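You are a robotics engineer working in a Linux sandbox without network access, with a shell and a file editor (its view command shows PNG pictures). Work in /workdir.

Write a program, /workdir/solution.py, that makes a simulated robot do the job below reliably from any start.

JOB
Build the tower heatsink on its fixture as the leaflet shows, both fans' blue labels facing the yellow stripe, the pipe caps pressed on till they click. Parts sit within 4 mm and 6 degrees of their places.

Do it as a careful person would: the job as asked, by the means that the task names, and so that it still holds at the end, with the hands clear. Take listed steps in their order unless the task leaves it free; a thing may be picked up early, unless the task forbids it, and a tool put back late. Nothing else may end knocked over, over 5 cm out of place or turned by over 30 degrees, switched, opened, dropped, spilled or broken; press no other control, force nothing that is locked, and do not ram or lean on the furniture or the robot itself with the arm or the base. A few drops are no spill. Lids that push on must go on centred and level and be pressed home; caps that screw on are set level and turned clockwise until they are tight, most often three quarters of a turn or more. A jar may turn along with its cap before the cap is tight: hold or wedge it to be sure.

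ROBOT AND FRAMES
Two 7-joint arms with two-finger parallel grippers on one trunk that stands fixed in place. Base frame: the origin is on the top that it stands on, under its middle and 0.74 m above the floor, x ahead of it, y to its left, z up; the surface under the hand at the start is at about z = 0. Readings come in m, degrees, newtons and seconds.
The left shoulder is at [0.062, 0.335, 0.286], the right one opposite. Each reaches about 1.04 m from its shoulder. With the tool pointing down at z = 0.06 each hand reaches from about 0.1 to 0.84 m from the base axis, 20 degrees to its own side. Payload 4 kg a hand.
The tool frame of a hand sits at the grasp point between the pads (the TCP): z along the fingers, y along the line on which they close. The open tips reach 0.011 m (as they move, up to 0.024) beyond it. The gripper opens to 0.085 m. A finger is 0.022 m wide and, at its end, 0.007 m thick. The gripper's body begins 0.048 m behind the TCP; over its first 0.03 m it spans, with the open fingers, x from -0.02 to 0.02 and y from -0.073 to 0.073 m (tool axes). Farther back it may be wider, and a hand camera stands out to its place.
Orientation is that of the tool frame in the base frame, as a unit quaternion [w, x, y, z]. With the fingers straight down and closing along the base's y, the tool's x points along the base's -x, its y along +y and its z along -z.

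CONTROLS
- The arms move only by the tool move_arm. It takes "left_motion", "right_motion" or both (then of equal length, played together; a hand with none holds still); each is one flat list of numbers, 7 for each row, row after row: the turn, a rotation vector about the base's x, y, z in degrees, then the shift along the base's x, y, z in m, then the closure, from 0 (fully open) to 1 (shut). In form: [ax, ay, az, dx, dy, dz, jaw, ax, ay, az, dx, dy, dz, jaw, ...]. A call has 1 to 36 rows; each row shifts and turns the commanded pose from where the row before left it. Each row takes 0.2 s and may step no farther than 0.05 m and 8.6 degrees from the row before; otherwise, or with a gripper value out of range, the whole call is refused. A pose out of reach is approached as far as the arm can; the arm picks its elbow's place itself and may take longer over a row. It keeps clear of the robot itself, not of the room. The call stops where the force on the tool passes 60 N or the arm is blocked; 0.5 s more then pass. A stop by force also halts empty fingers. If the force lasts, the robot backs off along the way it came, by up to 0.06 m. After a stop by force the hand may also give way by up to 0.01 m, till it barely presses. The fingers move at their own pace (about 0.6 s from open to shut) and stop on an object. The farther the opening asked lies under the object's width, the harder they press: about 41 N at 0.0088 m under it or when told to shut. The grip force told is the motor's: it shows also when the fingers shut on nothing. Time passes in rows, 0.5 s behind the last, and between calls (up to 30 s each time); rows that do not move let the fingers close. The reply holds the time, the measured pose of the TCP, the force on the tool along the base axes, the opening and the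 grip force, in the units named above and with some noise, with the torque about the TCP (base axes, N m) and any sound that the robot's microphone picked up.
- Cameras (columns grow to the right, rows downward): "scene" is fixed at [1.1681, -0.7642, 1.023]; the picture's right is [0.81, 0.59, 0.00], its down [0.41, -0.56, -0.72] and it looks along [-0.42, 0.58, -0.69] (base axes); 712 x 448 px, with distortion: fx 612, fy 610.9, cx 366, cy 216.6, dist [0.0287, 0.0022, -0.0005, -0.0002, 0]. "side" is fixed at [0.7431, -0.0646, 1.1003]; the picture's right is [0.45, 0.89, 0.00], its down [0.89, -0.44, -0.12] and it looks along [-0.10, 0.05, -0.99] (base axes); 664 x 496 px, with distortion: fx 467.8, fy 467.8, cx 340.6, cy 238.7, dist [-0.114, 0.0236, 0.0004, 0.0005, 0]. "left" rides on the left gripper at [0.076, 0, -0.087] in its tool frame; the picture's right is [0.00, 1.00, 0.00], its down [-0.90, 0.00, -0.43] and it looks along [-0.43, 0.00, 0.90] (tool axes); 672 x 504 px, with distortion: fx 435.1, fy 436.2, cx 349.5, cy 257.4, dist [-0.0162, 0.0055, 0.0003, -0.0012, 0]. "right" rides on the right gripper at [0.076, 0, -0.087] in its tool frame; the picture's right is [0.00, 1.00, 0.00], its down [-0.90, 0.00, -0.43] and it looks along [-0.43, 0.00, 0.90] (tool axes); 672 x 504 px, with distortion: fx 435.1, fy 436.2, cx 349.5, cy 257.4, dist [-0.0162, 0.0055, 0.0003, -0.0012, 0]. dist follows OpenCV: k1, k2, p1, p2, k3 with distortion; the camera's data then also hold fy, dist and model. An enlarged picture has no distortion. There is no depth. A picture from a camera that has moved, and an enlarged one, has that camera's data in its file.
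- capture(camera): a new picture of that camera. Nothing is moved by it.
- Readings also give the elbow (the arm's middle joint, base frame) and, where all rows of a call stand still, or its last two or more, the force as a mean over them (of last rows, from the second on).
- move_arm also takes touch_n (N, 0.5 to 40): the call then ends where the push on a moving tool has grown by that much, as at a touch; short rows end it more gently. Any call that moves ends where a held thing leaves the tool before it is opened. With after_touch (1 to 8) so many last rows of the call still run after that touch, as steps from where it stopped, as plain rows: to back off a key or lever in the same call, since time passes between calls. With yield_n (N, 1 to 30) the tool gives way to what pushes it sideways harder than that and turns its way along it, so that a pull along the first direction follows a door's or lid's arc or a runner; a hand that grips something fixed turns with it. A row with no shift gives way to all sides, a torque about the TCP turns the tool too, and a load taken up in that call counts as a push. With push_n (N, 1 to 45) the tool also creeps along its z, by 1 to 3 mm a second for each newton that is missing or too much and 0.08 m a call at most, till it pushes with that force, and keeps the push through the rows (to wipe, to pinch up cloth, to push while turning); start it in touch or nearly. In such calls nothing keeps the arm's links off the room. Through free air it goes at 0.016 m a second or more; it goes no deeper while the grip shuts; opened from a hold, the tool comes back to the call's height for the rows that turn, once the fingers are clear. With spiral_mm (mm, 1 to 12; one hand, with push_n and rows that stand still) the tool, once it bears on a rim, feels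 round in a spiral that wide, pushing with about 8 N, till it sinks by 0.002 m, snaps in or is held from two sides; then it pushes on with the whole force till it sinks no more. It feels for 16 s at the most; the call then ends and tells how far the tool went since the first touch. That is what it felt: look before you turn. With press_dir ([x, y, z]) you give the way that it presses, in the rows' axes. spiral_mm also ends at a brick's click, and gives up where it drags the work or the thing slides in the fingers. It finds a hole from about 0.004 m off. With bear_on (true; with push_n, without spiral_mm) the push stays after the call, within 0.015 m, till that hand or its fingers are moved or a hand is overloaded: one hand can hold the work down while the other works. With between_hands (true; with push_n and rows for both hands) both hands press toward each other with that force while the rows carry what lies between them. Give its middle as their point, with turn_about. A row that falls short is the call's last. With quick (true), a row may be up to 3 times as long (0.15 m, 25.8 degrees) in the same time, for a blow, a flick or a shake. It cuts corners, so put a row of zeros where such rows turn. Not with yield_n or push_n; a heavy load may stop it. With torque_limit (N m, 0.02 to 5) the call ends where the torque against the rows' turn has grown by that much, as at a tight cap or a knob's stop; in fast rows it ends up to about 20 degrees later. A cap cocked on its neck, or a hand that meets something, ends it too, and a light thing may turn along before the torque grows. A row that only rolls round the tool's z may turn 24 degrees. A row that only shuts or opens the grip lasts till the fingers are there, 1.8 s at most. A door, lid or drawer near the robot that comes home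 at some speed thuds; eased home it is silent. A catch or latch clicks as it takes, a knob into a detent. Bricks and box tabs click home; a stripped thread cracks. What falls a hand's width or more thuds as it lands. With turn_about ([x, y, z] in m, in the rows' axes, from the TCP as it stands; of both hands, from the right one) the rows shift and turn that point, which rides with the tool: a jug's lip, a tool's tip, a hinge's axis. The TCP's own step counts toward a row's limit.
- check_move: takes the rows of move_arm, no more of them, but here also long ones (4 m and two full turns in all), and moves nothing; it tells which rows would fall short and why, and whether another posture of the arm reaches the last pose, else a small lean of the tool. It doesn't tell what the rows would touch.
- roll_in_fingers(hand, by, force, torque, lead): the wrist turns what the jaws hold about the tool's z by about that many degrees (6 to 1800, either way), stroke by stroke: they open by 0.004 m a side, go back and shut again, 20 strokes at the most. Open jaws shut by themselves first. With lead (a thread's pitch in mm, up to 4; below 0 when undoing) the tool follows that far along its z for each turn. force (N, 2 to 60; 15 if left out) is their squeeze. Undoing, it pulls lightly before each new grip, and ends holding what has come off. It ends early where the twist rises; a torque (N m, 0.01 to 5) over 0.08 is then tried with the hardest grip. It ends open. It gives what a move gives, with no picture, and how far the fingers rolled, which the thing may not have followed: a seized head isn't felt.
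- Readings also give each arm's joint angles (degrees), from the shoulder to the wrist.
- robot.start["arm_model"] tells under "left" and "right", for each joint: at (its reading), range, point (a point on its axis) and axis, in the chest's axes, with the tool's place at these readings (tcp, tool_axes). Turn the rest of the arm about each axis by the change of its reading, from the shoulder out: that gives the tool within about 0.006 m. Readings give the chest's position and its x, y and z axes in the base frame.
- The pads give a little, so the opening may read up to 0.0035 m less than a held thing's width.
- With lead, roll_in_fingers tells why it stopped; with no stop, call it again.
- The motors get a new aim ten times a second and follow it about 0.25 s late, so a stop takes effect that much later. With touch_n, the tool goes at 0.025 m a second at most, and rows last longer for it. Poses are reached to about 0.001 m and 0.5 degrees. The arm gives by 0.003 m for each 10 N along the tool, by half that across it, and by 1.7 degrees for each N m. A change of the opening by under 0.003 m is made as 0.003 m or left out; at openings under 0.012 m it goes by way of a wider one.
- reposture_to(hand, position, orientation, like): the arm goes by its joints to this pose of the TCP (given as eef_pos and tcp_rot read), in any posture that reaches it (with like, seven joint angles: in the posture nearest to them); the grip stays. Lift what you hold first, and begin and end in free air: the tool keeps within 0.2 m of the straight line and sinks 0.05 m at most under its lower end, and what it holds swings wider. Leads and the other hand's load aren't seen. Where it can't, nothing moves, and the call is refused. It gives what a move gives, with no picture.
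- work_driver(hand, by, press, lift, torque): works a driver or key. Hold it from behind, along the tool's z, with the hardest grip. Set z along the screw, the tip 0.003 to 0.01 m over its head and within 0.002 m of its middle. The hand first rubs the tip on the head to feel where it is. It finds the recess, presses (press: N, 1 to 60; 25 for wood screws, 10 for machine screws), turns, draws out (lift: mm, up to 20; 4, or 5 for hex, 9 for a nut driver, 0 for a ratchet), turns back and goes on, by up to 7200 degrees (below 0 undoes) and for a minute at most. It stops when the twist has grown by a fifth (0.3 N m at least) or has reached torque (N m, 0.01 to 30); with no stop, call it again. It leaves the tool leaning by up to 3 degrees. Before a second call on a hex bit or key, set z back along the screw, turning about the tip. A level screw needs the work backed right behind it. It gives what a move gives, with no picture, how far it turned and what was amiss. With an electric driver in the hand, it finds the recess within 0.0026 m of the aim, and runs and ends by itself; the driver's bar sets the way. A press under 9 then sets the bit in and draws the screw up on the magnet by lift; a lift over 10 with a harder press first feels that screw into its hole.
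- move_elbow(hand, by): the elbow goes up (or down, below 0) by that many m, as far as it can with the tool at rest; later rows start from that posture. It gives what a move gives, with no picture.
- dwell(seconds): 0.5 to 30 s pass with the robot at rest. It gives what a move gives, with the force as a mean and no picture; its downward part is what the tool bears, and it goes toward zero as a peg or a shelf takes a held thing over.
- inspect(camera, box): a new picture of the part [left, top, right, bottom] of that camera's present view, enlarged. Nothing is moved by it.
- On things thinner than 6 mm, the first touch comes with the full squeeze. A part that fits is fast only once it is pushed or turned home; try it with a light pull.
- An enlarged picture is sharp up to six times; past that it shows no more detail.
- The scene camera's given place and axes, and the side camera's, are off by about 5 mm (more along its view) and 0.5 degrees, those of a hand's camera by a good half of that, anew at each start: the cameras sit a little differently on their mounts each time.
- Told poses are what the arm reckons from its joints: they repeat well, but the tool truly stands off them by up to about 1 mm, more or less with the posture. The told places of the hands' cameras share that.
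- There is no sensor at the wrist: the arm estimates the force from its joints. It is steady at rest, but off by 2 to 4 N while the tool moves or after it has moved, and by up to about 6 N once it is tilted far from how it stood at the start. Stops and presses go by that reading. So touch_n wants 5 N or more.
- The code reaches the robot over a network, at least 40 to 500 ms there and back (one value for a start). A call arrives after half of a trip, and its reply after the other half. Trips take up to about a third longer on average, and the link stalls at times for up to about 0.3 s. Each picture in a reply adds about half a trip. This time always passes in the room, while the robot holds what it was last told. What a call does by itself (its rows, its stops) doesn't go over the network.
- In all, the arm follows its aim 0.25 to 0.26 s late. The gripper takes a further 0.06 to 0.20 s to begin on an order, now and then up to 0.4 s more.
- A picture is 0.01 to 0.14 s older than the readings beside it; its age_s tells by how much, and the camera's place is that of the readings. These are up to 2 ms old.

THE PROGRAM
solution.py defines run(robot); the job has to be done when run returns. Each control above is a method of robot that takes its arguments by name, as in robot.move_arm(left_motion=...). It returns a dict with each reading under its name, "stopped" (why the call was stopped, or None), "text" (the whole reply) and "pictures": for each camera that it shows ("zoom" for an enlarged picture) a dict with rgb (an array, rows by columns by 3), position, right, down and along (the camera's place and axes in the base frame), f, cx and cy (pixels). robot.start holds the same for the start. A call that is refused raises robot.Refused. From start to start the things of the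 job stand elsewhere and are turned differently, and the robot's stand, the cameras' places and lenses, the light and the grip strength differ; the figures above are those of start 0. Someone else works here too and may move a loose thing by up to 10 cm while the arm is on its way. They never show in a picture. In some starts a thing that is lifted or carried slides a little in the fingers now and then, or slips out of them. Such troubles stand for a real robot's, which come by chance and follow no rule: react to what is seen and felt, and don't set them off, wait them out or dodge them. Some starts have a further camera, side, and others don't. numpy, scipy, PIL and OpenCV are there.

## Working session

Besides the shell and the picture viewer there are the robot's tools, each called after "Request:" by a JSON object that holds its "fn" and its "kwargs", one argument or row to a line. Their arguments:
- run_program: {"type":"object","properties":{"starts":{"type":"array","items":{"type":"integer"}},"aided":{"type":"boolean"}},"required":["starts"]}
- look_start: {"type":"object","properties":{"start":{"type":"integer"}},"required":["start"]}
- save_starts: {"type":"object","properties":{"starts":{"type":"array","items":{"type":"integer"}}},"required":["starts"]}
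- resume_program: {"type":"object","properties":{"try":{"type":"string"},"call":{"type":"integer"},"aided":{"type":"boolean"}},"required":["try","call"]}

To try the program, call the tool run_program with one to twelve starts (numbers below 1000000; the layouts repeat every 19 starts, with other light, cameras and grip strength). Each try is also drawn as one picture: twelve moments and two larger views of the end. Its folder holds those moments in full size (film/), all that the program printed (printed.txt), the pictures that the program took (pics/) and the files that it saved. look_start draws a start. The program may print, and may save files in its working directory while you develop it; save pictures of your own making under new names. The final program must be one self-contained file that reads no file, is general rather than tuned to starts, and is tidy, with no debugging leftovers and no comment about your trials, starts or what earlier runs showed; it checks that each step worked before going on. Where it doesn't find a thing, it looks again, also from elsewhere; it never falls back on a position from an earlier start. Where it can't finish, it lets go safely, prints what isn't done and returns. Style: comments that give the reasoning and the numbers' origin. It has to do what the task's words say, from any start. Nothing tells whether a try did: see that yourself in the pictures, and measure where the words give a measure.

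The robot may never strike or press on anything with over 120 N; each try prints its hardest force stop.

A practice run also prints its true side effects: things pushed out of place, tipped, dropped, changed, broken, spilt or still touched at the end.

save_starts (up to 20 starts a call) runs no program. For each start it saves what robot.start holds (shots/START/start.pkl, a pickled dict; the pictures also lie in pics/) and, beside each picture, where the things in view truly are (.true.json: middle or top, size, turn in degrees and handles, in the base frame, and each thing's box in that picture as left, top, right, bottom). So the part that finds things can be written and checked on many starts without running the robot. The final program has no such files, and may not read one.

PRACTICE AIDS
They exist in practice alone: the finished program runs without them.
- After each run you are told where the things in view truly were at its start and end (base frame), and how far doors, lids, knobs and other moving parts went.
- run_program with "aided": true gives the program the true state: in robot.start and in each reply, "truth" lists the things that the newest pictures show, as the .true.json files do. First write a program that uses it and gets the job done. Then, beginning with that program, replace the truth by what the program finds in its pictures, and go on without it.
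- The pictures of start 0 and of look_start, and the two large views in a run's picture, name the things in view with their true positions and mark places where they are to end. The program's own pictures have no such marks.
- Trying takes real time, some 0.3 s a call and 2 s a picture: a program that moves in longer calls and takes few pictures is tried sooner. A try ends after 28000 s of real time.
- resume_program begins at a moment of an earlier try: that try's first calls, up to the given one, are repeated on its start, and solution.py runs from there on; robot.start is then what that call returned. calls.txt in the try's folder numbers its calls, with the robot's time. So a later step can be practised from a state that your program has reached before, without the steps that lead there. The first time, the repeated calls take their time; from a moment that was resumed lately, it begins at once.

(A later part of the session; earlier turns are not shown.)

Request:
{"fn": "run_program", "kwargs": {
  "starts": [0,1,2,4,5,6,7,9,10,11,13,16]
}}

```text
start 0: the program ran to its end; ended at 755 s after 353 calls; force stops 0; side effects: none; picture: runs/014_start0/film.png
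truly, at the start (base frame, m): base block middle [0.635, -0.195, 0.018], turned 90.0 degrees; spring bracket middle [0.56, -0.195, 0.021], turned 90.0 degrees; fan cradle middle [0.445, -0.19, 0.021], turned 90.0 degrees; tower fan middle [0.634, 0.378, 0.046], turned 91.0 degrees; tower fan middle [0.549, 0.377, 0.046], turned 91.0 degrees; fin pack middle [0.648, 0.219, 0.013], turned 91.0 degrees; fin pack middle [0.574, 0.217, 0.013], turned 91.0 degrees; fin pack middle [0.5, 0.216, 0.013], turned 91.0 degrees; fin pack middle [0.426, 0.215, 0.013], turned 91.0 degrees; fin pack middle [0.449, 0.375, 0.013], turned 91.0 degrees; top cover middle [0.46, -0.35, 0.015], turned 90.0 degrees; short heat pipe middle [0.57, -0.41, 0.082], turned 90.0 degrees; short heat pipe middle [0.57, -0.37, 0.082], turned 90.0 degrees; short heat pipe middle [0.57, -0.33, 0.082], turned 90.0 degrees; short heat pipe middle [0.57, -0.29, 0.082], turned 90.0 degrees; pipe cap middle [0.635, -0.41, 0.017], turned 90.0 degrees
truly, at the end (base frame, m): base block middle [0.551, 0.001, 0.03], turned 90.0 degrees; spring bracket middle [0.55, 0.001, 0.049], turned 90.0 degrees; fan cradle middle [0.551, 0.001, 0.06], turned 90.0 degrees; tower fan middle [0.586, 0.001, 0.102], turned 90.0 degrees; tower fan middle [0.515, 0.0, 0.102], turned 90.0 degrees; fin pack middle [0.551, 0.001, 0.121], turned 90.0 degrees; fin pack middle [0.551, 0.001, 0.079], turned 90.0 degrees; fin pack middle [0.551, 0.001, 0.135], turned 90.0 degrees; fin pack middle [0.551, 0.001, 0.107], turned 90.0 degrees; fin pack middle [0.551, 0.001, 0.093], turned 90.0 degrees; top cover middle [0.551, 0.001, 0.145], turned 90.0 degrees; short heat pipe middle [0.55, 0.034, 0.098], turned 90.0 degrees; short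 heat pipe middle [0.55, 0.012, 0.098], turned 90.0 degrees; short heat pipe middle [0.55, -0.032, 0.098], turned 90.0 degrees; short heat pipe middle [0.55, -0.01, 0.098], turned 90.0 degrees; pipe cap middle [0.635, -0.41, 0.017], turned 90.0 degrees
Not finished: no loose pipe cap was found

start 1: the program ran to its end; ended at 861 s after 374 calls; force stops 0; side effects: none; picture: runs/014_start1/film.png
truly, at the start (base frame, m): base block middle [0.585, -0.245, 0.018], turned 90.0 degrees; spring bracket middle [0.51, -0.245, 0.021], turned 90.0 degrees; fan cradle middle [0.395, -0.24, 0.021], turned 90.0 degrees; tower fan middle [0.585, 0.333, 0.046], turned 92.0 degrees; tower fan middle [0.501, 0.329, 0.046], turned 92.0 degrees; fin pack middle [0.603, 0.173, 0.013], turned 92.0 degrees; fin pack middle [0.529, 0.17, 0.013], turned 92.0 degrees; fin pack middle [0.455, 0.167, 0.013], turned 92.0 degrees; fin pack middle [0.381, 0.164, 0.013], turned 92.0 degrees; fin pack middle [0.401, 0.325, 0.013], turned 92.0 degrees; top cover middle [0.41, -0.4, 0.015], turned 90.0 degrees; short heat pipe middle [0.52, -0.46, 0.082], turned 90.0 degrees; short heat pipe middle [0.52, -0.42, 0.082], turned 90.0 degrees; short heat pipe middle [0.52, -0.38, 0.082], turned 90.0 degrees; short heat pipe middle [0.52, -0.34, 0.082], turned 90.0 degrees; pipe cap middle [0.585, -0.46, 0.017], turned 90.0 degrees
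truly, at the end (base frame, m): base block middle [0.5, -0.05, 0.03], turned 90.0 degrees; spring bracket middle [0.5, -0.05, 0.049], turned 90.0 degrees; fan cradle middle [0.5, -0.05, 0.06], turned 90.0 degrees; tower fan middle [0.536, -0.051, 0.102], turned 90.0 degrees; tower fan middle [0.465, -0.051, 0.102], turned 90.0 degrees; fin pack middle [0.501, -0.05, 0.095], turned 90.0 degrees; fin pack middle [0.501, -0.05, 0.123], turned 90.0 degrees; fin pack middle [0.501, -0.05, 0.137], turned 90.0 degrees; fin pack middle [0.501, -0.05, 0.081], turned 90.0 degrees; fin pack middle [0.501, -0.051, 0.109], turned 90.0 degrees; top cover middle [0.501, -0.05, 0.147], turned 90.0 degrees; short heat pipe middle [0.501, -0.039, 0.098], turned 93.0 degrees; short heat pipe middle [0.501, -0.017, 0.098], turned 92.0 degrees; short heat pipe middle [0.501, -0.083, 0.098], turned 91.0 degrees; short heat pipe middle [0.501, -0.061, 0.098], turned 94.0 degrees; pipe cap middle [0.585, -0.46, 0.017], turned 90.0 degrees
Not finished: no loose pipe cap was found

start 2: the program ran to its end; ended at 746 s after 305 calls; force stops 0; side effects: none; picture: runs/014_start2/film.png
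truly, at the start (base frame, m): base block middle [0.585, -0.245, 0.018], turned 90.0 degrees; spring bracket middle [0.51, -0.245, 0.021], turned 90.0 degrees; fan cradle middle [0.395, -0.24, 0.021], turned 90.0 degrees; tower fan middle [0.57, 0.3, 0.046], turned 90.0 degrees; tower fan middle [0.485, 0.3, 0.046], turned 90.0 degrees; fin pack middle [0.581, 0.14, 0.013], turned 90.0 degrees; fin pack middle [0.507, 0.14, 0.013], turned 90.0 degrees; fin pack middle [0.433, 0.14, 0.013], turned 90.0 degrees; fin pack middle [0.359, 0.14, 0.013], turned 90.0 degrees; fin pack middle [0.385, 0.3, 0.013], turned 90.0 degrees; top cover middle [0.41, -0.4, 0.015], turned 90.0 degrees; short heat pipe middle [0.52, -0.46, 0.082], turned 90.0 degrees; short heat pipe middle [0.52, -0.42, 0.082], turned 90.0 degrees; short heat pipe middle [0.52, -0.38, 0.082], turned 90.0 degrees; short heat pipe middle [0.52, -0.34, 0.082], turned 90.0 degrees; pipe cap middle [0.585, -0.46, 0.017], turned 90.0 degrees
truly, at the end (base frame, m): base block middle [0.5, -0.05, 0.03], turned 90.0 degrees; spring bracket middle [0.5, -0.051, 0.049], turned 90.0 degrees; fan cradle middle [0.501, -0.05, 0.06], turned 90.0 degrees; tower fan middle [0.57, 0.3, 0.046], turned 90.0 degrees; tower fan middle [0.485, 0.3, 0.046], turned 90.0 degrees; fin pack middle [0.501, -0.051, 0.123], turned 90.0 degrees; fin pack middle [0.501, -0.051, 0.109], turned 90.0 degrees; fin pack middle [0.501, -0.051, 0.095], turned 90.0 degrees; fin pack middle [0.283, 0.174, 0.007], turned 90.0 degrees; fin pack middle [0.501, -0.051, 0.081], turned 90.0 degrees; top cover middle [0.41, -0.4, 0.015], turned 90.0 degrees; short heat pipe middle [0.501, -0.018, 0.098], turned 92.0 degrees; short heat pipe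 middle [0.501, -0.04, 0.098], turned 92.0 degrees; short heat pipe middle [0.501, -0.084, 0.098], turned 92.0 degrees; short heat pipe middle [0.501, -0.062, 0.098], turned 92.0 degrees; pipe cap middle [0.585, -0.46, 0.017], turned 90.0 degrees
Not finished: no loose fin pack was found

start 4: the program ran to its end; ended at 753 s after 354 calls; force stops 0; side effects: none; picture: runs/014_start4/film.png
truly, at the start (base frame, m): base block middle [0.635, -0.195, 0.018], turned 90.0 degrees; spring bracket middle [0.56, -0.195, 0.021], turned 90.0 degrees; fan cradle middle [0.445, -0.19, 0.021], turned 90.0 degrees; tower fan middle [0.623, 0.372, 0.046], turned 88.0 degrees; tower fan middle [0.538, 0.374, 0.046], turned 88.0 degrees; fin pack middle [0.63, 0.212, 0.013], turned 88.0 degrees; fin pack middle [0.556, 0.214, 0.013], turned 88.0 degrees; fin pack middle [0.482, 0.216, 0.013], turned 88.0 degrees; fin pack middle [0.408, 0.218, 0.013], turned 88.0 degrees; fin pack middle [0.438, 0.377, 0.013], turned 88.0 degrees; top cover middle [0.46, -0.35, 0.015], turned 90.0 degrees; short heat pipe middle [0.57, -0.41, 0.082], turned 90.0 degrees; short heat pipe middle [0.57, -0.37, 0.082], turned 90.0 degrees; short heat pipe middle [0.57, -0.33, 0.082], turned 90.0 degrees; short heat pipe middle [0.57, -0.29, 0.082], turned 90.0 degrees; pipe cap middle [0.635, -0.41, 0.017], turned 90.0 degrees
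truly, at the end (base frame, m): base block middle [0.551, 0.0, 0.03], turned 90.0 degrees; spring bracket middle [0.551, 0.0, 0.049], turned 90.0 degrees; fan cradle middle [0.551, 0.0, 0.06], turned 90.0 degrees; tower fan middle [0.586, 0.001, 0.102], turned 90.0 degrees; tower fan middle [0.515, 0.001, 0.102], turned 90.0 degrees; fin pack middle [0.55, 0.001, 0.137], turned 90.0 degrees; fin pack middle [0.55, 0.001, 0.095], turned 90.0 degrees; fin pack middle [0.55, 0.0, 0.109], turned 90.0 degrees; fin pack middle [0.55, 0.0, 0.081], turned 90.0 degrees; fin pack middle [0.55, 0.001, 0.123], turned 90.0 degrees; top cover middle [0.55, 0.001, 0.147], turned 90.0 degrees; short heat pipe middle [0.55, 0.011, 0.098], turned 91.0 degrees; short heat pipe middle [0.55, 0.033, 0.098], turned 89.0 degrees; short heat pipe middle [0.55, -0.033, 0.098], turned 90.0 degrees; short heat pipe middle [0.55, -0.011, 0.098], turned 88.0 degrees; pipe cap middle [0.635, -0.41, 0.017], turned 90.0 degrees
Not finished: no loose pipe cap was found

start 5: the program ran to its end; ended at 890 s after 368 calls; force stops 0; side effects: none; picture: runs/014_start5/film.png
truly, at the start (base frame, m): base block middle [0.585, -0.245, 0.018], turned 90.0 degrees; spring bracket middle [0.51, -0.245, 0.021], turned 90.0 degrees; fan cradle middle [0.395, -0.24, 0.021], turned 90.0 degrees; tower fan middle [0.571, 0.314, 0.046], turned 90.0 degrees; tower fan middle [0.486, 0.314, 0.046], turned 90.0 degrees; fin pack middle [0.583, 0.154, 0.013], turned 90.0 degrees; fin pack middle [0.509, 0.154, 0.013], turned 90.0 degrees; fin pack middle [0.435, 0.154, 0.013], turned 90.0 degrees; fin pack middle [0.361, 0.154, 0.013], turned 90.0 degrees; fin pack middle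 [0.386, 0.314, 0.013], turned 90.0 degrees; top cover middle [0.41, -0.4, 0.015], turned 90.0 degrees; short heat pipe middle [0.52, -0.46, 0.082], turned 90.0 degrees; short heat pipe middle [0.52, -0.42, 0.082], turned 90.0 degrees; short heat pipe middle [0.52, -0.38, 0.082], turned 90.0 degrees; short heat pipe middle [0.52, -0.34, 0.082], turned 90.0 degrees; pipe cap middle [0.585, -0.46, 0.017], turned 90.0 degrees
truly, at the end (base frame, m): base block middle [0.5, -0.05, 0.03], turned 90.0 degrees; spring bracket middle [0.5, -0.05, 0.049], turned 90.0 degrees; fan cradle middle [0.501, -0.051, 0.06], turned 90.0 degrees; tower fan middle [0.536, -0.051, 0.102], turned 90.0 degrees; tower fan middle [0.465, -0.05, 0.102], turned 90.0 degrees; fin pack middle [0.5, -0.05, 0.123], turned 90.0 degrees; fin pack middle [0.5, -0.05, 0.095], turned 90.0 degrees; fin pack middle [0.5, -0.051, 0.109], turned 90.0 degrees; fin pack middle [0.5, -0.051, 0.081], turned 90.0 degrees; fin pack middle [0.5, -0.051, 0.137], turned 90.0 degrees; top cover middle [0.5, -0.051, 0.147], turned 90.0 degrees; short heat pipe middle [0.5, -0.039, 0.098], turned 90.0 degrees; short heat pipe middle [0.5, -0.017, 0.098], turned 101.0 degrees; short heat pipe middle [0.5, -0.083, 0.098], turned 91.0 degrees; short heat pipe middle [0.5, -0.061, 0.098], turned 90.0 degrees; pipe cap middle [0.585, -0.46, 0.017], turned 90.0 degrees
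Not finished: no loose pipe cap was found

start 6: the program ran to its end; ended at 347 s after 173 calls; force stops 0; side effects: tw bracket is still touched; picture: runs/014_start6/film.png
truly, at the start (base frame, m): base block middle [0.585, -0.195, 0.018], turned 90.0 degrees; spring bracket middle [0.51, -0.195, 0.021], turned 90.0 degrees; fan cradle middle [0.395, -0.19, 0.021], turned 90.0 degrees; tower fan middle [0.57, 0.35, 0.046], turned 90.0 degrees; tower fan middle [0.485, 0.35, 0.046], turned 90.0 degrees; fin pack middle [0.581, 0.19, 0.013], turned 90.0 degrees; fin pack middle [0.507, 0.19, 0.013], turned 90.0 degrees; fin pack middle [0.433, 0.19, 0.013], turned 90.0 degrees; fin pack middle [0.359, 0.19, 0.013], turned 90.0 degrees; fin pack middle [0.385, 0.35, 0.013], turned 90.0 degrees; top cover middle [0.41, -0.35, 0.015], turned 90.0 degrees; short heat pipe middle [0.52, -0.41, 0.082], turned 90.0 degrees; short heat pipe middle [0.52, -0.37, 0.082], turned 90.0 degrees; short heat pipe middle [0.52, -0.33, 0.082], turned 90.0 degrees; short heat pipe middle [0.52, -0.29, 0.082], turned 90.0 degrees; pipe cap middle [0.585, -0.41, 0.017], turned 90.0 degrees
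truly, at the end (base frame, m): base block middle [0.5, 0.0, 0.03], turned 90.0 degrees; spring bracket middle [0.499, 0.001, 0.187], turned 90.0 degrees; fan cradle middle [0.395, -0.19, 0.021], turned 90.0 degrees; tower fan middle [0.57, 0.35, 0.046], turned 90.0 degrees; tower fan middle [0.485, 0.35, 0.046], turned 90.0 degrees; fin pack middle [0.581, 0.19, 0.013], turned 90.0 degrees; fin pack middle [0.507, 0.19, 0.013], turned 90.0 degrees; fin pack middle [0.433, 0.19, 0.013], turned 90.0 degrees; fin pack middle [0.359, 0.19, 0.013], turned 90.0 degrees; fin pack middle [0.385, 0.35, 0.013], turned 90.0 degrees; top cover middle [0.41, -0.35, 0.015], turned 90.0 degrees; short heat pipe middle [0.5, 0.011, 0.098], turned 90.0 degrees; short heat pipe middle [0.499, -0.02, 0.117], turned 89.0 degrees; short heat pipe middle [0.502, -0.034, 0.098], turned 89.0 degrees; short heat pipe middle [0.5, 0.033, 0.098], turned 90.0 degrees; pipe cap middle [0.585, -0.41, 0.017], turned 90.0 degrees
Not finished: the spring bracket would not go down to its seat

start 7: the program ran to its end; ended at 811 s after 362 calls; force stops 0; side effects: none; picture: runs/014_start7/film.png
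truly, at the start (base frame, m): base block middle [0.635, -0.195, 0.018], turned 90.0 degrees; spring bracket middle [0.56, -0.195, 0.021], turned 90.0 degrees; fan cradle middle [0.445, -0.19, 0.021], turned 90.0 degrees; tower fan middle [0.62, 0.362, 0.046], turned 89.0 degrees; tower fan middle [0.535, 0.363, 0.046], turned 89.0 degrees; fin pack middle [0.629, 0.202, 0.013], turned 89.0 degrees; fin pack middle [0.555, 0.203, 0.013], turned 89.0 degrees; fin pack middle [0.481, 0.204, 0.013], turned 89.0 degrees; fin pack middle [0.407, 0.205, 0.013], turned 89.0 degrees; fin pack middle [0.435, 0.365, 0.013], turned 89.0 degrees; top cover middle [0.46, -0.35, 0.015], turned 90.0 degrees; short heat pipe middle [0.57, -0.41, 0.082], turned 90.0 degrees; short heat pipe middle [0.57, -0.37, 0.082], turned 90.0 degrees; short heat pipe middle [0.57, -0.33, 0.082], turned 90.0 degrees; short heat pipe middle [0.57, -0.29, 0.082], turned 90.0 degrees; pipe cap middle [0.635, -0.41, 0.017], turned 90.0 degrees
truly, at the end (base frame, m): base block middle [0.55, 0.001, 0.03], turned 90.0 degrees; spring bracket middle [0.55, 0.0, 0.049], turned 90.0 degrees; fan cradle middle [0.55, 0.001, 0.06], turned 90.0 degrees; tower fan middle [0.585, 0.0, 0.102], turned 90.0 degrees; tower fan middle [0.514, 0.001, 0.102], turned 90.0 degrees; fin pack middle [0.549, 0.001, 0.137], turned 90.0 degrees; fin pack middle [0.55, 0.001, 0.095], turned 90.0 degrees; fin pack middle [0.549, 0.0, 0.123], turned 90.0 degrees; fin pack middle [0.55, 0.0, 0.081], turned 90.0 degrees; fin pack middle [0.549, 0.0, 0.109], turned 90.0 degrees; top cover middle [0.549, 0.001, 0.147], turned 90.0 degrees; short heat pipe middle [0.549, -0.01, 0.098], turned 92.0 degrees; short heat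 pipe middle [0.55, 0.012, 0.098], turned 89.0 degrees; short heat pipe middle [0.549, -0.032, 0.098], turned 93.0 degrees; short heat pipe middle [0.55, 0.034, 0.098], turned 91.0 degrees; pipe cap middle [0.635, -0.41, 0.017], turned 90.0 degrees
Not finished: no loose pipe cap was found

start 9: the program ran to its end; ended at 762 s after 355 calls; force stops 0; side effects: none; picture: runs/014_start9/film.png
truly, at the start (base frame, m): base block middle [0.585, -0.195, 0.018], turned 90.0 degrees; spring bracket middle [0.51, -0.195, 0.021], turned 90.0 degrees; fan cradle middle [0.395, -0.19, 0.021], turned 90.0 degrees; tower fan middle [0.57, 0.35, 0.046], turned 90.0 degrees; tower fan middle [0.485, 0.35, 0.046], turned 90.0 degrees; fin pack middle [0.581, 0.19, 0.013], turned 90.0 degrees; fin pack middle [0.507, 0.19, 0.013], turned 90.0 degrees; fin pack middle [0.433, 0.19, 0.013], turned 90.0 degrees; fin pack middle [0.359, 0.19, 0.013], turned 90.0 degrees; fin pack middle [0.385, 0.35, 0.013], turned 90.0 degrees; top cover middle [0.41, -0.35, 0.015], turned 90.0 degrees; short heat pipe middle [0.52, -0.41, 0.082], turned 90.0 degrees; short heat pipe middle [0.52, -0.37, 0.082], turned 90.0 degrees; short heat pipe middle [0.52, -0.33, 0.082], turned 90.0 degrees; short heat pipe middle [0.52, -0.29, 0.082], turned 90.0 degrees; pipe cap middle [0.585, -0.41, 0.017], turned 90.0 degrees
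truly, at the end (base frame, m): base block middle [0.5, 0.0, 0.03], turned 90.0 degrees; spring bracket middle [0.5, 0.0, 0.049], turned 90.0 degrees; fan cradle middle [0.5, -0.001, 0.06], turned 90.0 degrees; tower fan middle [0.535, -0.001, 0.102], turned 90.0 degrees; tower fan middle [0.464, 0.0, 0.102], turned 90.0 degrees; fin pack middle [0.499, 0.0, 0.137], turned 90.0 degrees; fin pack middle [0.499, -0.001, 0.123], turned 90.0 degrees; fin pack middle [0.499, 0.0, 0.109], turned 90.0 degrees; fin pack middle [0.5, -0.001, 0.081], turned 90.0 degrees; fin pack middle [0.5, 0.0, 0.095], turned 90.0 degrees; top cover middle [0.5, 0.0, 0.147], turned 90.0 degrees; short heat pipe middle [0.5, 0.011, 0.098], turned 89.0 degrees; short heat pipe middle [0.5, 0.033, 0.098], turned 90.0 degrees; short heat pipe middle [0.5, -0.033, 0.098], turned 89.0 degrees; short heat pipe middle [0.5, -0.011, 0.098], turned 90.0 degrees; pipe cap middle [0.585, -0.41, 0.017], turned 90.0 degrees
Not finished: no loose pipe cap was found

start 10: the program ran to its end; ended at 827 s after 351 calls; force stops 0; side effects: none; picture: runs/014_start10/film.png
truly, at the start (base frame, m): base block middle [0.585, -0.195, 0.018], turned 90.0 degrees; spring bracket middle [0.51, -0.195, 0.021], turned 90.0 degrees; fan cradle middle [0.395, -0.19, 0.021], turned 90.0 degrees; tower fan middle [0.57, 0.35, 0.046], turned 90.0 degrees; tower fan middle [0.485, 0.35, 0.046], turned 90.0 degrees; fin pack middle [0.581, 0.19, 0.013], turned 90.0 degrees; fin pack middle [0.507, 0.19, 0.013], turned 90.0 degrees; fin pack middle [0.433, 0.19, 0.013], turned 90.0 degrees; fin pack middle [0.359, 0.19, 0.013], turned 90.0 degrees; fin pack middle [0.385, 0.35,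 0.013], turned 90.0 degrees; top cover middle [0.41, -0.35, 0.015], turned 90.0 degrees; short heat pipe middle [0.52, -0.41, 0.082], turned 90.0 degrees; short heat pipe middle [0.52, -0.37, 0.082], turned 90.0 degrees; short heat pipe middle [0.52, -0.33, 0.082], turned 90.0 degrees; short heat pipe middle [0.52, -0.29, 0.082], turned 90.0 degrees; pipe cap middle [0.585, -0.41, 0.017], turned 90.0 degrees
truly, at the end (base frame, m): base block middle [0.5, 0.001, 0.03], turned 90.0 degrees; spring bracket middle [0.5, 0.001, 0.049], turned 90.0 degrees; fan cradle middle [0.5, 0.001, 0.06], turned 90.0 degrees; tower fan middle [0.536, 0.0, 0.102], turned 90.0 degrees; tower fan middle [0.465, 0.001, 0.102], turned 90.0 degrees; fin pack middle [0.501, 0.001, 0.137], turned 90.0 degrees; fin pack middle [0.501, 0.001, 0.123], turned 90.0 degrees; fin pack middle [0.501, 0.001, 0.109], turned 90.0 degrees; fin pack middle [0.501, 0.001, 0.095], turned 90.0 degrees; fin pack middle [0.5, 0.0, 0.081], turned 90.0 degrees; top cover middle [0.501, 0.001, 0.147], turned 90.0 degrees; short heat pipe middle [0.501, 0.012, 0.098], turned 92.0 degrees; short heat pipe middle [0.501, 0.034, 0.098], turned 94.0 degrees; short heat pipe middle [0.501, -0.032, 0.098], turned 91.0 degrees; short heat pipe middle [0.501, -0.01, 0.098], turned 91.0 degrees; pipe cap middle [0.585, -0.41, 0.017], turned 90.0 degrees
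Not finished: no loose pipe cap was found

start 11: the program ran to its end; ended at 789 s after 364 calls; force stops 0; side effects: none; picture: runs/014_start11/film.png
truly, at the start (base frame, m): base block middle [0.585, -0.195, 0.018], turned 90.0 degrees; spring bracket middle [0.51, -0.195, 0.021], turned 90.0 degrees; fan cradle middle [0.395, -0.19, 0.021], turned 90.0 degrees; tower fan middle [0.57, 0.35, 0.046], turned 90.0 degrees; tower fan middle [0.485, 0.35, 0.046], turned 90.0 degrees; fin pack middle [0.581, 0.19, 0.013], turned 90.0 degrees; fin pack middle [0.507, 0.19, 0.013], turned 90.0 degrees; fin pack middle [0.433, 0.19, 0.013], turned 90.0 degrees; fin pack middle [0.359, 0.19, 0.013], turned 90.0 degrees; fin pack middle [0.385, 0.35, 0.013], turned 90.0 degrees; top cover middle [0.41, -0.35, 0.015], turned 90.0 degrees; short heat pipe middle [0.52, -0.41, 0.082], turned 90.0 degrees; short heat pipe middle [0.52, -0.37, 0.082], turned 90.0 degrees; short heat pipe middle [0.52, -0.33, 0.082], turned 90.0 degrees; short heat pipe middle [0.52, -0.29, 0.082], turned 90.0 degrees; pipe cap middle [0.585, -0.41, 0.017], turned 90.0 degrees
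truly, at the end (base frame, m): base block middle [0.5, 0.001, 0.03], turned 90.0 degrees; spring bracket middle [0.5, 0.001, 0.049], turned 90.0 degrees; fan cradle middle [0.5, 0.0, 0.06], turned 90.0 degrees; tower fan middle [0.535, 0.001, 0.102], turned 90.0 degrees; tower fan middle [0.465, 0.0, 0.102], turned 90.0 degrees; fin pack middle [0.5, 0.0, 0.079], turned 90.0 degrees; fin pack middle [0.5, 0.0, 0.121], turned 90.0 degrees; fin pack middle [0.5, 0.0, 0.135], turned 90.0 degrees; fin pack middle [0.5, 0.0, 0.107], turned 90.0 degrees; fin pack middle [0.5, 0.0, 0.093], turned 90.0 degrees; top cover middle [0.5, 0.001, 0.145], turned 90.0 degrees; short heat pipe middle [0.5, 0.033, 0.098], turned 90.0 degrees; short heat pipe middle [0.5, 0.012, 0.098], turned 83.0 degrees; short heat pipe middle [0.5, -0.033, 0.098], turned 91.0 degrees; short heat pipe middle [0.5, -0.011, 0.098], turned 91.0 degrees; pipe cap middle [0.585, -0.41, 0.017], turned 90.0 degrees
Not finished: no loose pipe cap was found

start 13: the program ran to its end; ended at 155 s after 66 calls; force stops 0; side effects: tw block is still touched; picture: runs/014_start13/film.png
truly, at the start (base frame, m): base block middle [0.585, -0.245, 0.018], turned 90.0 degrees; spring bracket middle [0.51, -0.245, 0.021], turned 90.0 degrees; fan cradle middle [0.395, -0.24, 0.021], turned 90.0 degrees; tower fan middle [0.57, 0.3, 0.046], turned 90.0 degrees; tower fan middle [0.485, 0.3, 0.046], turned 90.0 degrees; fin pack middle [0.581, 0.14, 0.013], turned 90.0 degrees; fin pack middle [0.507, 0.14, 0.013], turned 90.0 degrees; fin pack middle [0.433, 0.14, 0.013], turned 90.0 degrees; fin pack middle [0.359, 0.14, 0.013], turned 90.0 degrees; fin pack middle [0.385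, 0.3, 0.013], turned 90.0 degrees; top cover middle [0.41, -0.4, 0.015], turned 90.0 degrees; short heat pipe middle [0.52, -0.46, 0.082], turned 90.0 degrees; short heat pipe middle [0.52, -0.42, 0.082], turned 90.0 degrees; short heat pipe middle [0.52, -0.38, 0.082], turned 90.0 degrees; short heat pipe middle [0.52, -0.34, 0.082], turned 90.0 degrees; pipe cap middle [0.585, -0.46, 0.017], turned 90.0 degrees
truly, at the end (base frame, m): base block middle [0.5, -0.029, 0.045], turned 90.0 degrees; spring bracket middle [0.51, -0.245, 0.021], turned 90.0 degrees; fan cradle middle [0.395, -0.24, 0.021], turned 90.0 degrees; tower fan middle [0.57, 0.3, 0.046], turned 90.0 degrees; tower fan middle [0.485, 0.3, 0.046], turned 90.0 degrees; fin pack middle [0.581, 0.14, 0.013], turned 90.0 degrees; fin pack middle [0.507, 0.14, 0.013], turned 90.0 degrees; fin pack middle [0.433, 0.14, 0.013], turned 90.0 degrees; fin pack middle [0.359, 0.14, 0.013], turned 90.0 degrees; fin pack middle [0.385, 0.3, 0.013], turned 90.0 degrees; top cover middle [0.41, -0.4, 0.015], turned 90.0 degrees; short heat pipe middle [0.52, -0.46, 0.082], turned 90.0 degrees; short heat pipe middle [0.52, -0.42, 0.082], turned 90.0 degrees; short heat pipe middle [0.52, -0.38, 0.082], turned 90.0 degrees; short heat pipe middle [0.52, -0.34, 0.082], turned 90.0 degrees; pipe cap middle [0.585, -0.46, 0.017], turned 90.0 degrees
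Not finished: the base block would not go down to its seat

start 16: the program ran to its end; ended at 941 s after 382 calls; force stops 0; side effects: none; picture: runs/014_start16/film.png
truly, at the start (base frame, m): base block middle [0.585, -0.245, 0.018], turned 90.0 degrees; spring bracket middle [0.51, -0.245, 0.021], turned 90.0 degrees; fan cradle middle [0.395, -0.24, 0.021], turned 90.0 degrees; tower fan middle [0.57, 0.3, 0.046], turned 90.0 degrees; tower fan middle [0.485, 0.3, 0.046], turned 90.0 degrees; fin pack middle [0.581, 0.14, 0.013], turned 90.0 degrees; fin pack middle [0.507, 0.14, 0.013], turned 90.0 degrees; fin pack middle [0.433, 0.14, 0.013], turned 90.0 degrees; fin pack middle [0.359, 0.14, 0.013], turned 90.0 degrees; fin pack middle [0.385, 0.3, 0.013], turned 90.0 degrees; top cover middle [0.41, -0.4, 0.015], turned 90.0 degrees; short heat pipe middle [0.52, -0.46, 0.082], turned 90.0 degrees; short heat pipe middle [0.52, -0.42, 0.082], turned 90.0 degrees; short heat pipe middle [0.52, -0.38, 0.082], turned 90.0 degrees; short heat pipe middle [0.52, -0.34, 0.082], turned 90.0 degrees; pipe cap middle [0.585, -0.46, 0.017], turned 90.0 degrees
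truly, at the end (base frame, m): base block middle [0.501, -0.05, 0.03], turned 90.0 degrees; spring bracket middle [0.501, -0.051, 0.049], turned 90.0 degrees; fan cradle middle [0.501, -0.05, 0.06], turned 90.0 degrees; tower fan middle [0.536, -0.051, 0.102], turned 90.0 degrees; tower fan middle [0.465, -0.051, 0.102], turned 90.0 degrees; fin pack middle [0.5, -0.05, 0.123], turned 90.0 degrees; fin pack middle [0.5, -0.05, 0.095], turned 90.0 degrees; fin pack middle [0.5, -0.05, 0.137], turned 90.0 degrees; fin pack middle [0.5, -0.05, 0.109], turned 90.0 degrees; fin pack middle [0.5, -0.05, 0.081], turned 90.0 degrees; top cover middle [0.5, -0.05, 0.147], turned 90.0 degrees; short heat pipe middle [0.5, -0.017, 0.098], turned 101.0 degrees; short heat pipe middle [0.5, -0.039, 0.098], turned 101.0 degrees; short heat pipe middle [0.5, -0.083, 0.098], turned 92.0 degrees; short heat pipe middle [0.5, -0.061, 0.098], turned 91.0 degrees; pipe cap middle [0.585, -0.46, 0.017], turned 90.0 degrees
Not finished: no loose pipe cap was found
```

```bash
cd /workdir; ls; ls runs | tail -30; wc -l dev/*.py; cat build.py
```

```text
build.py
dev
geo.py
lib0.py
mont.py
pics
runs
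shots
solution.py
start0
003_start16
004_start16
005_start16
006_start16
007_start16
008_start16
009_start1
009_start12
009_start15
009_start16
009_start3
009_start8
010_start3
011_start16
012_start16
013_start16
013_start3
013_start8
014_start0
014_start1
014_start10
014_start11
014_start13
014_start16
014_start2
014_start4
014_start5
014_start6
014_start7
014_start9
   65 dev/core0.py
   26 dev/debug.py
   99 dev/gather1.py
   99 dev/p1_geometry.py
  283 dev/p2_vision.py
   62 dev/p3_fixture.py
  129 dev/p4_parts.py
  150 dev/p5_hand.py
  288 dev/p6_job.py
 1201 total
import glob,sys,re
src=''.join(open(f).read() for f in sorted(glob.glob('/workdir/dev/p[0-9]_*.py')))
if 'final' in sys.argv: src=''.join(l for l in src.splitlines(True) if not l.rstrip().endswith('# dev'))
else: src+=open('/workdir/dev/debug.py').read()+''.join(open(f).read() for f in sys.argv[1:])
compile(src,'solution.py','exec'); open('/workdir/solution.py','w').write(src); print(len(src.splitlines()),'lines')
```

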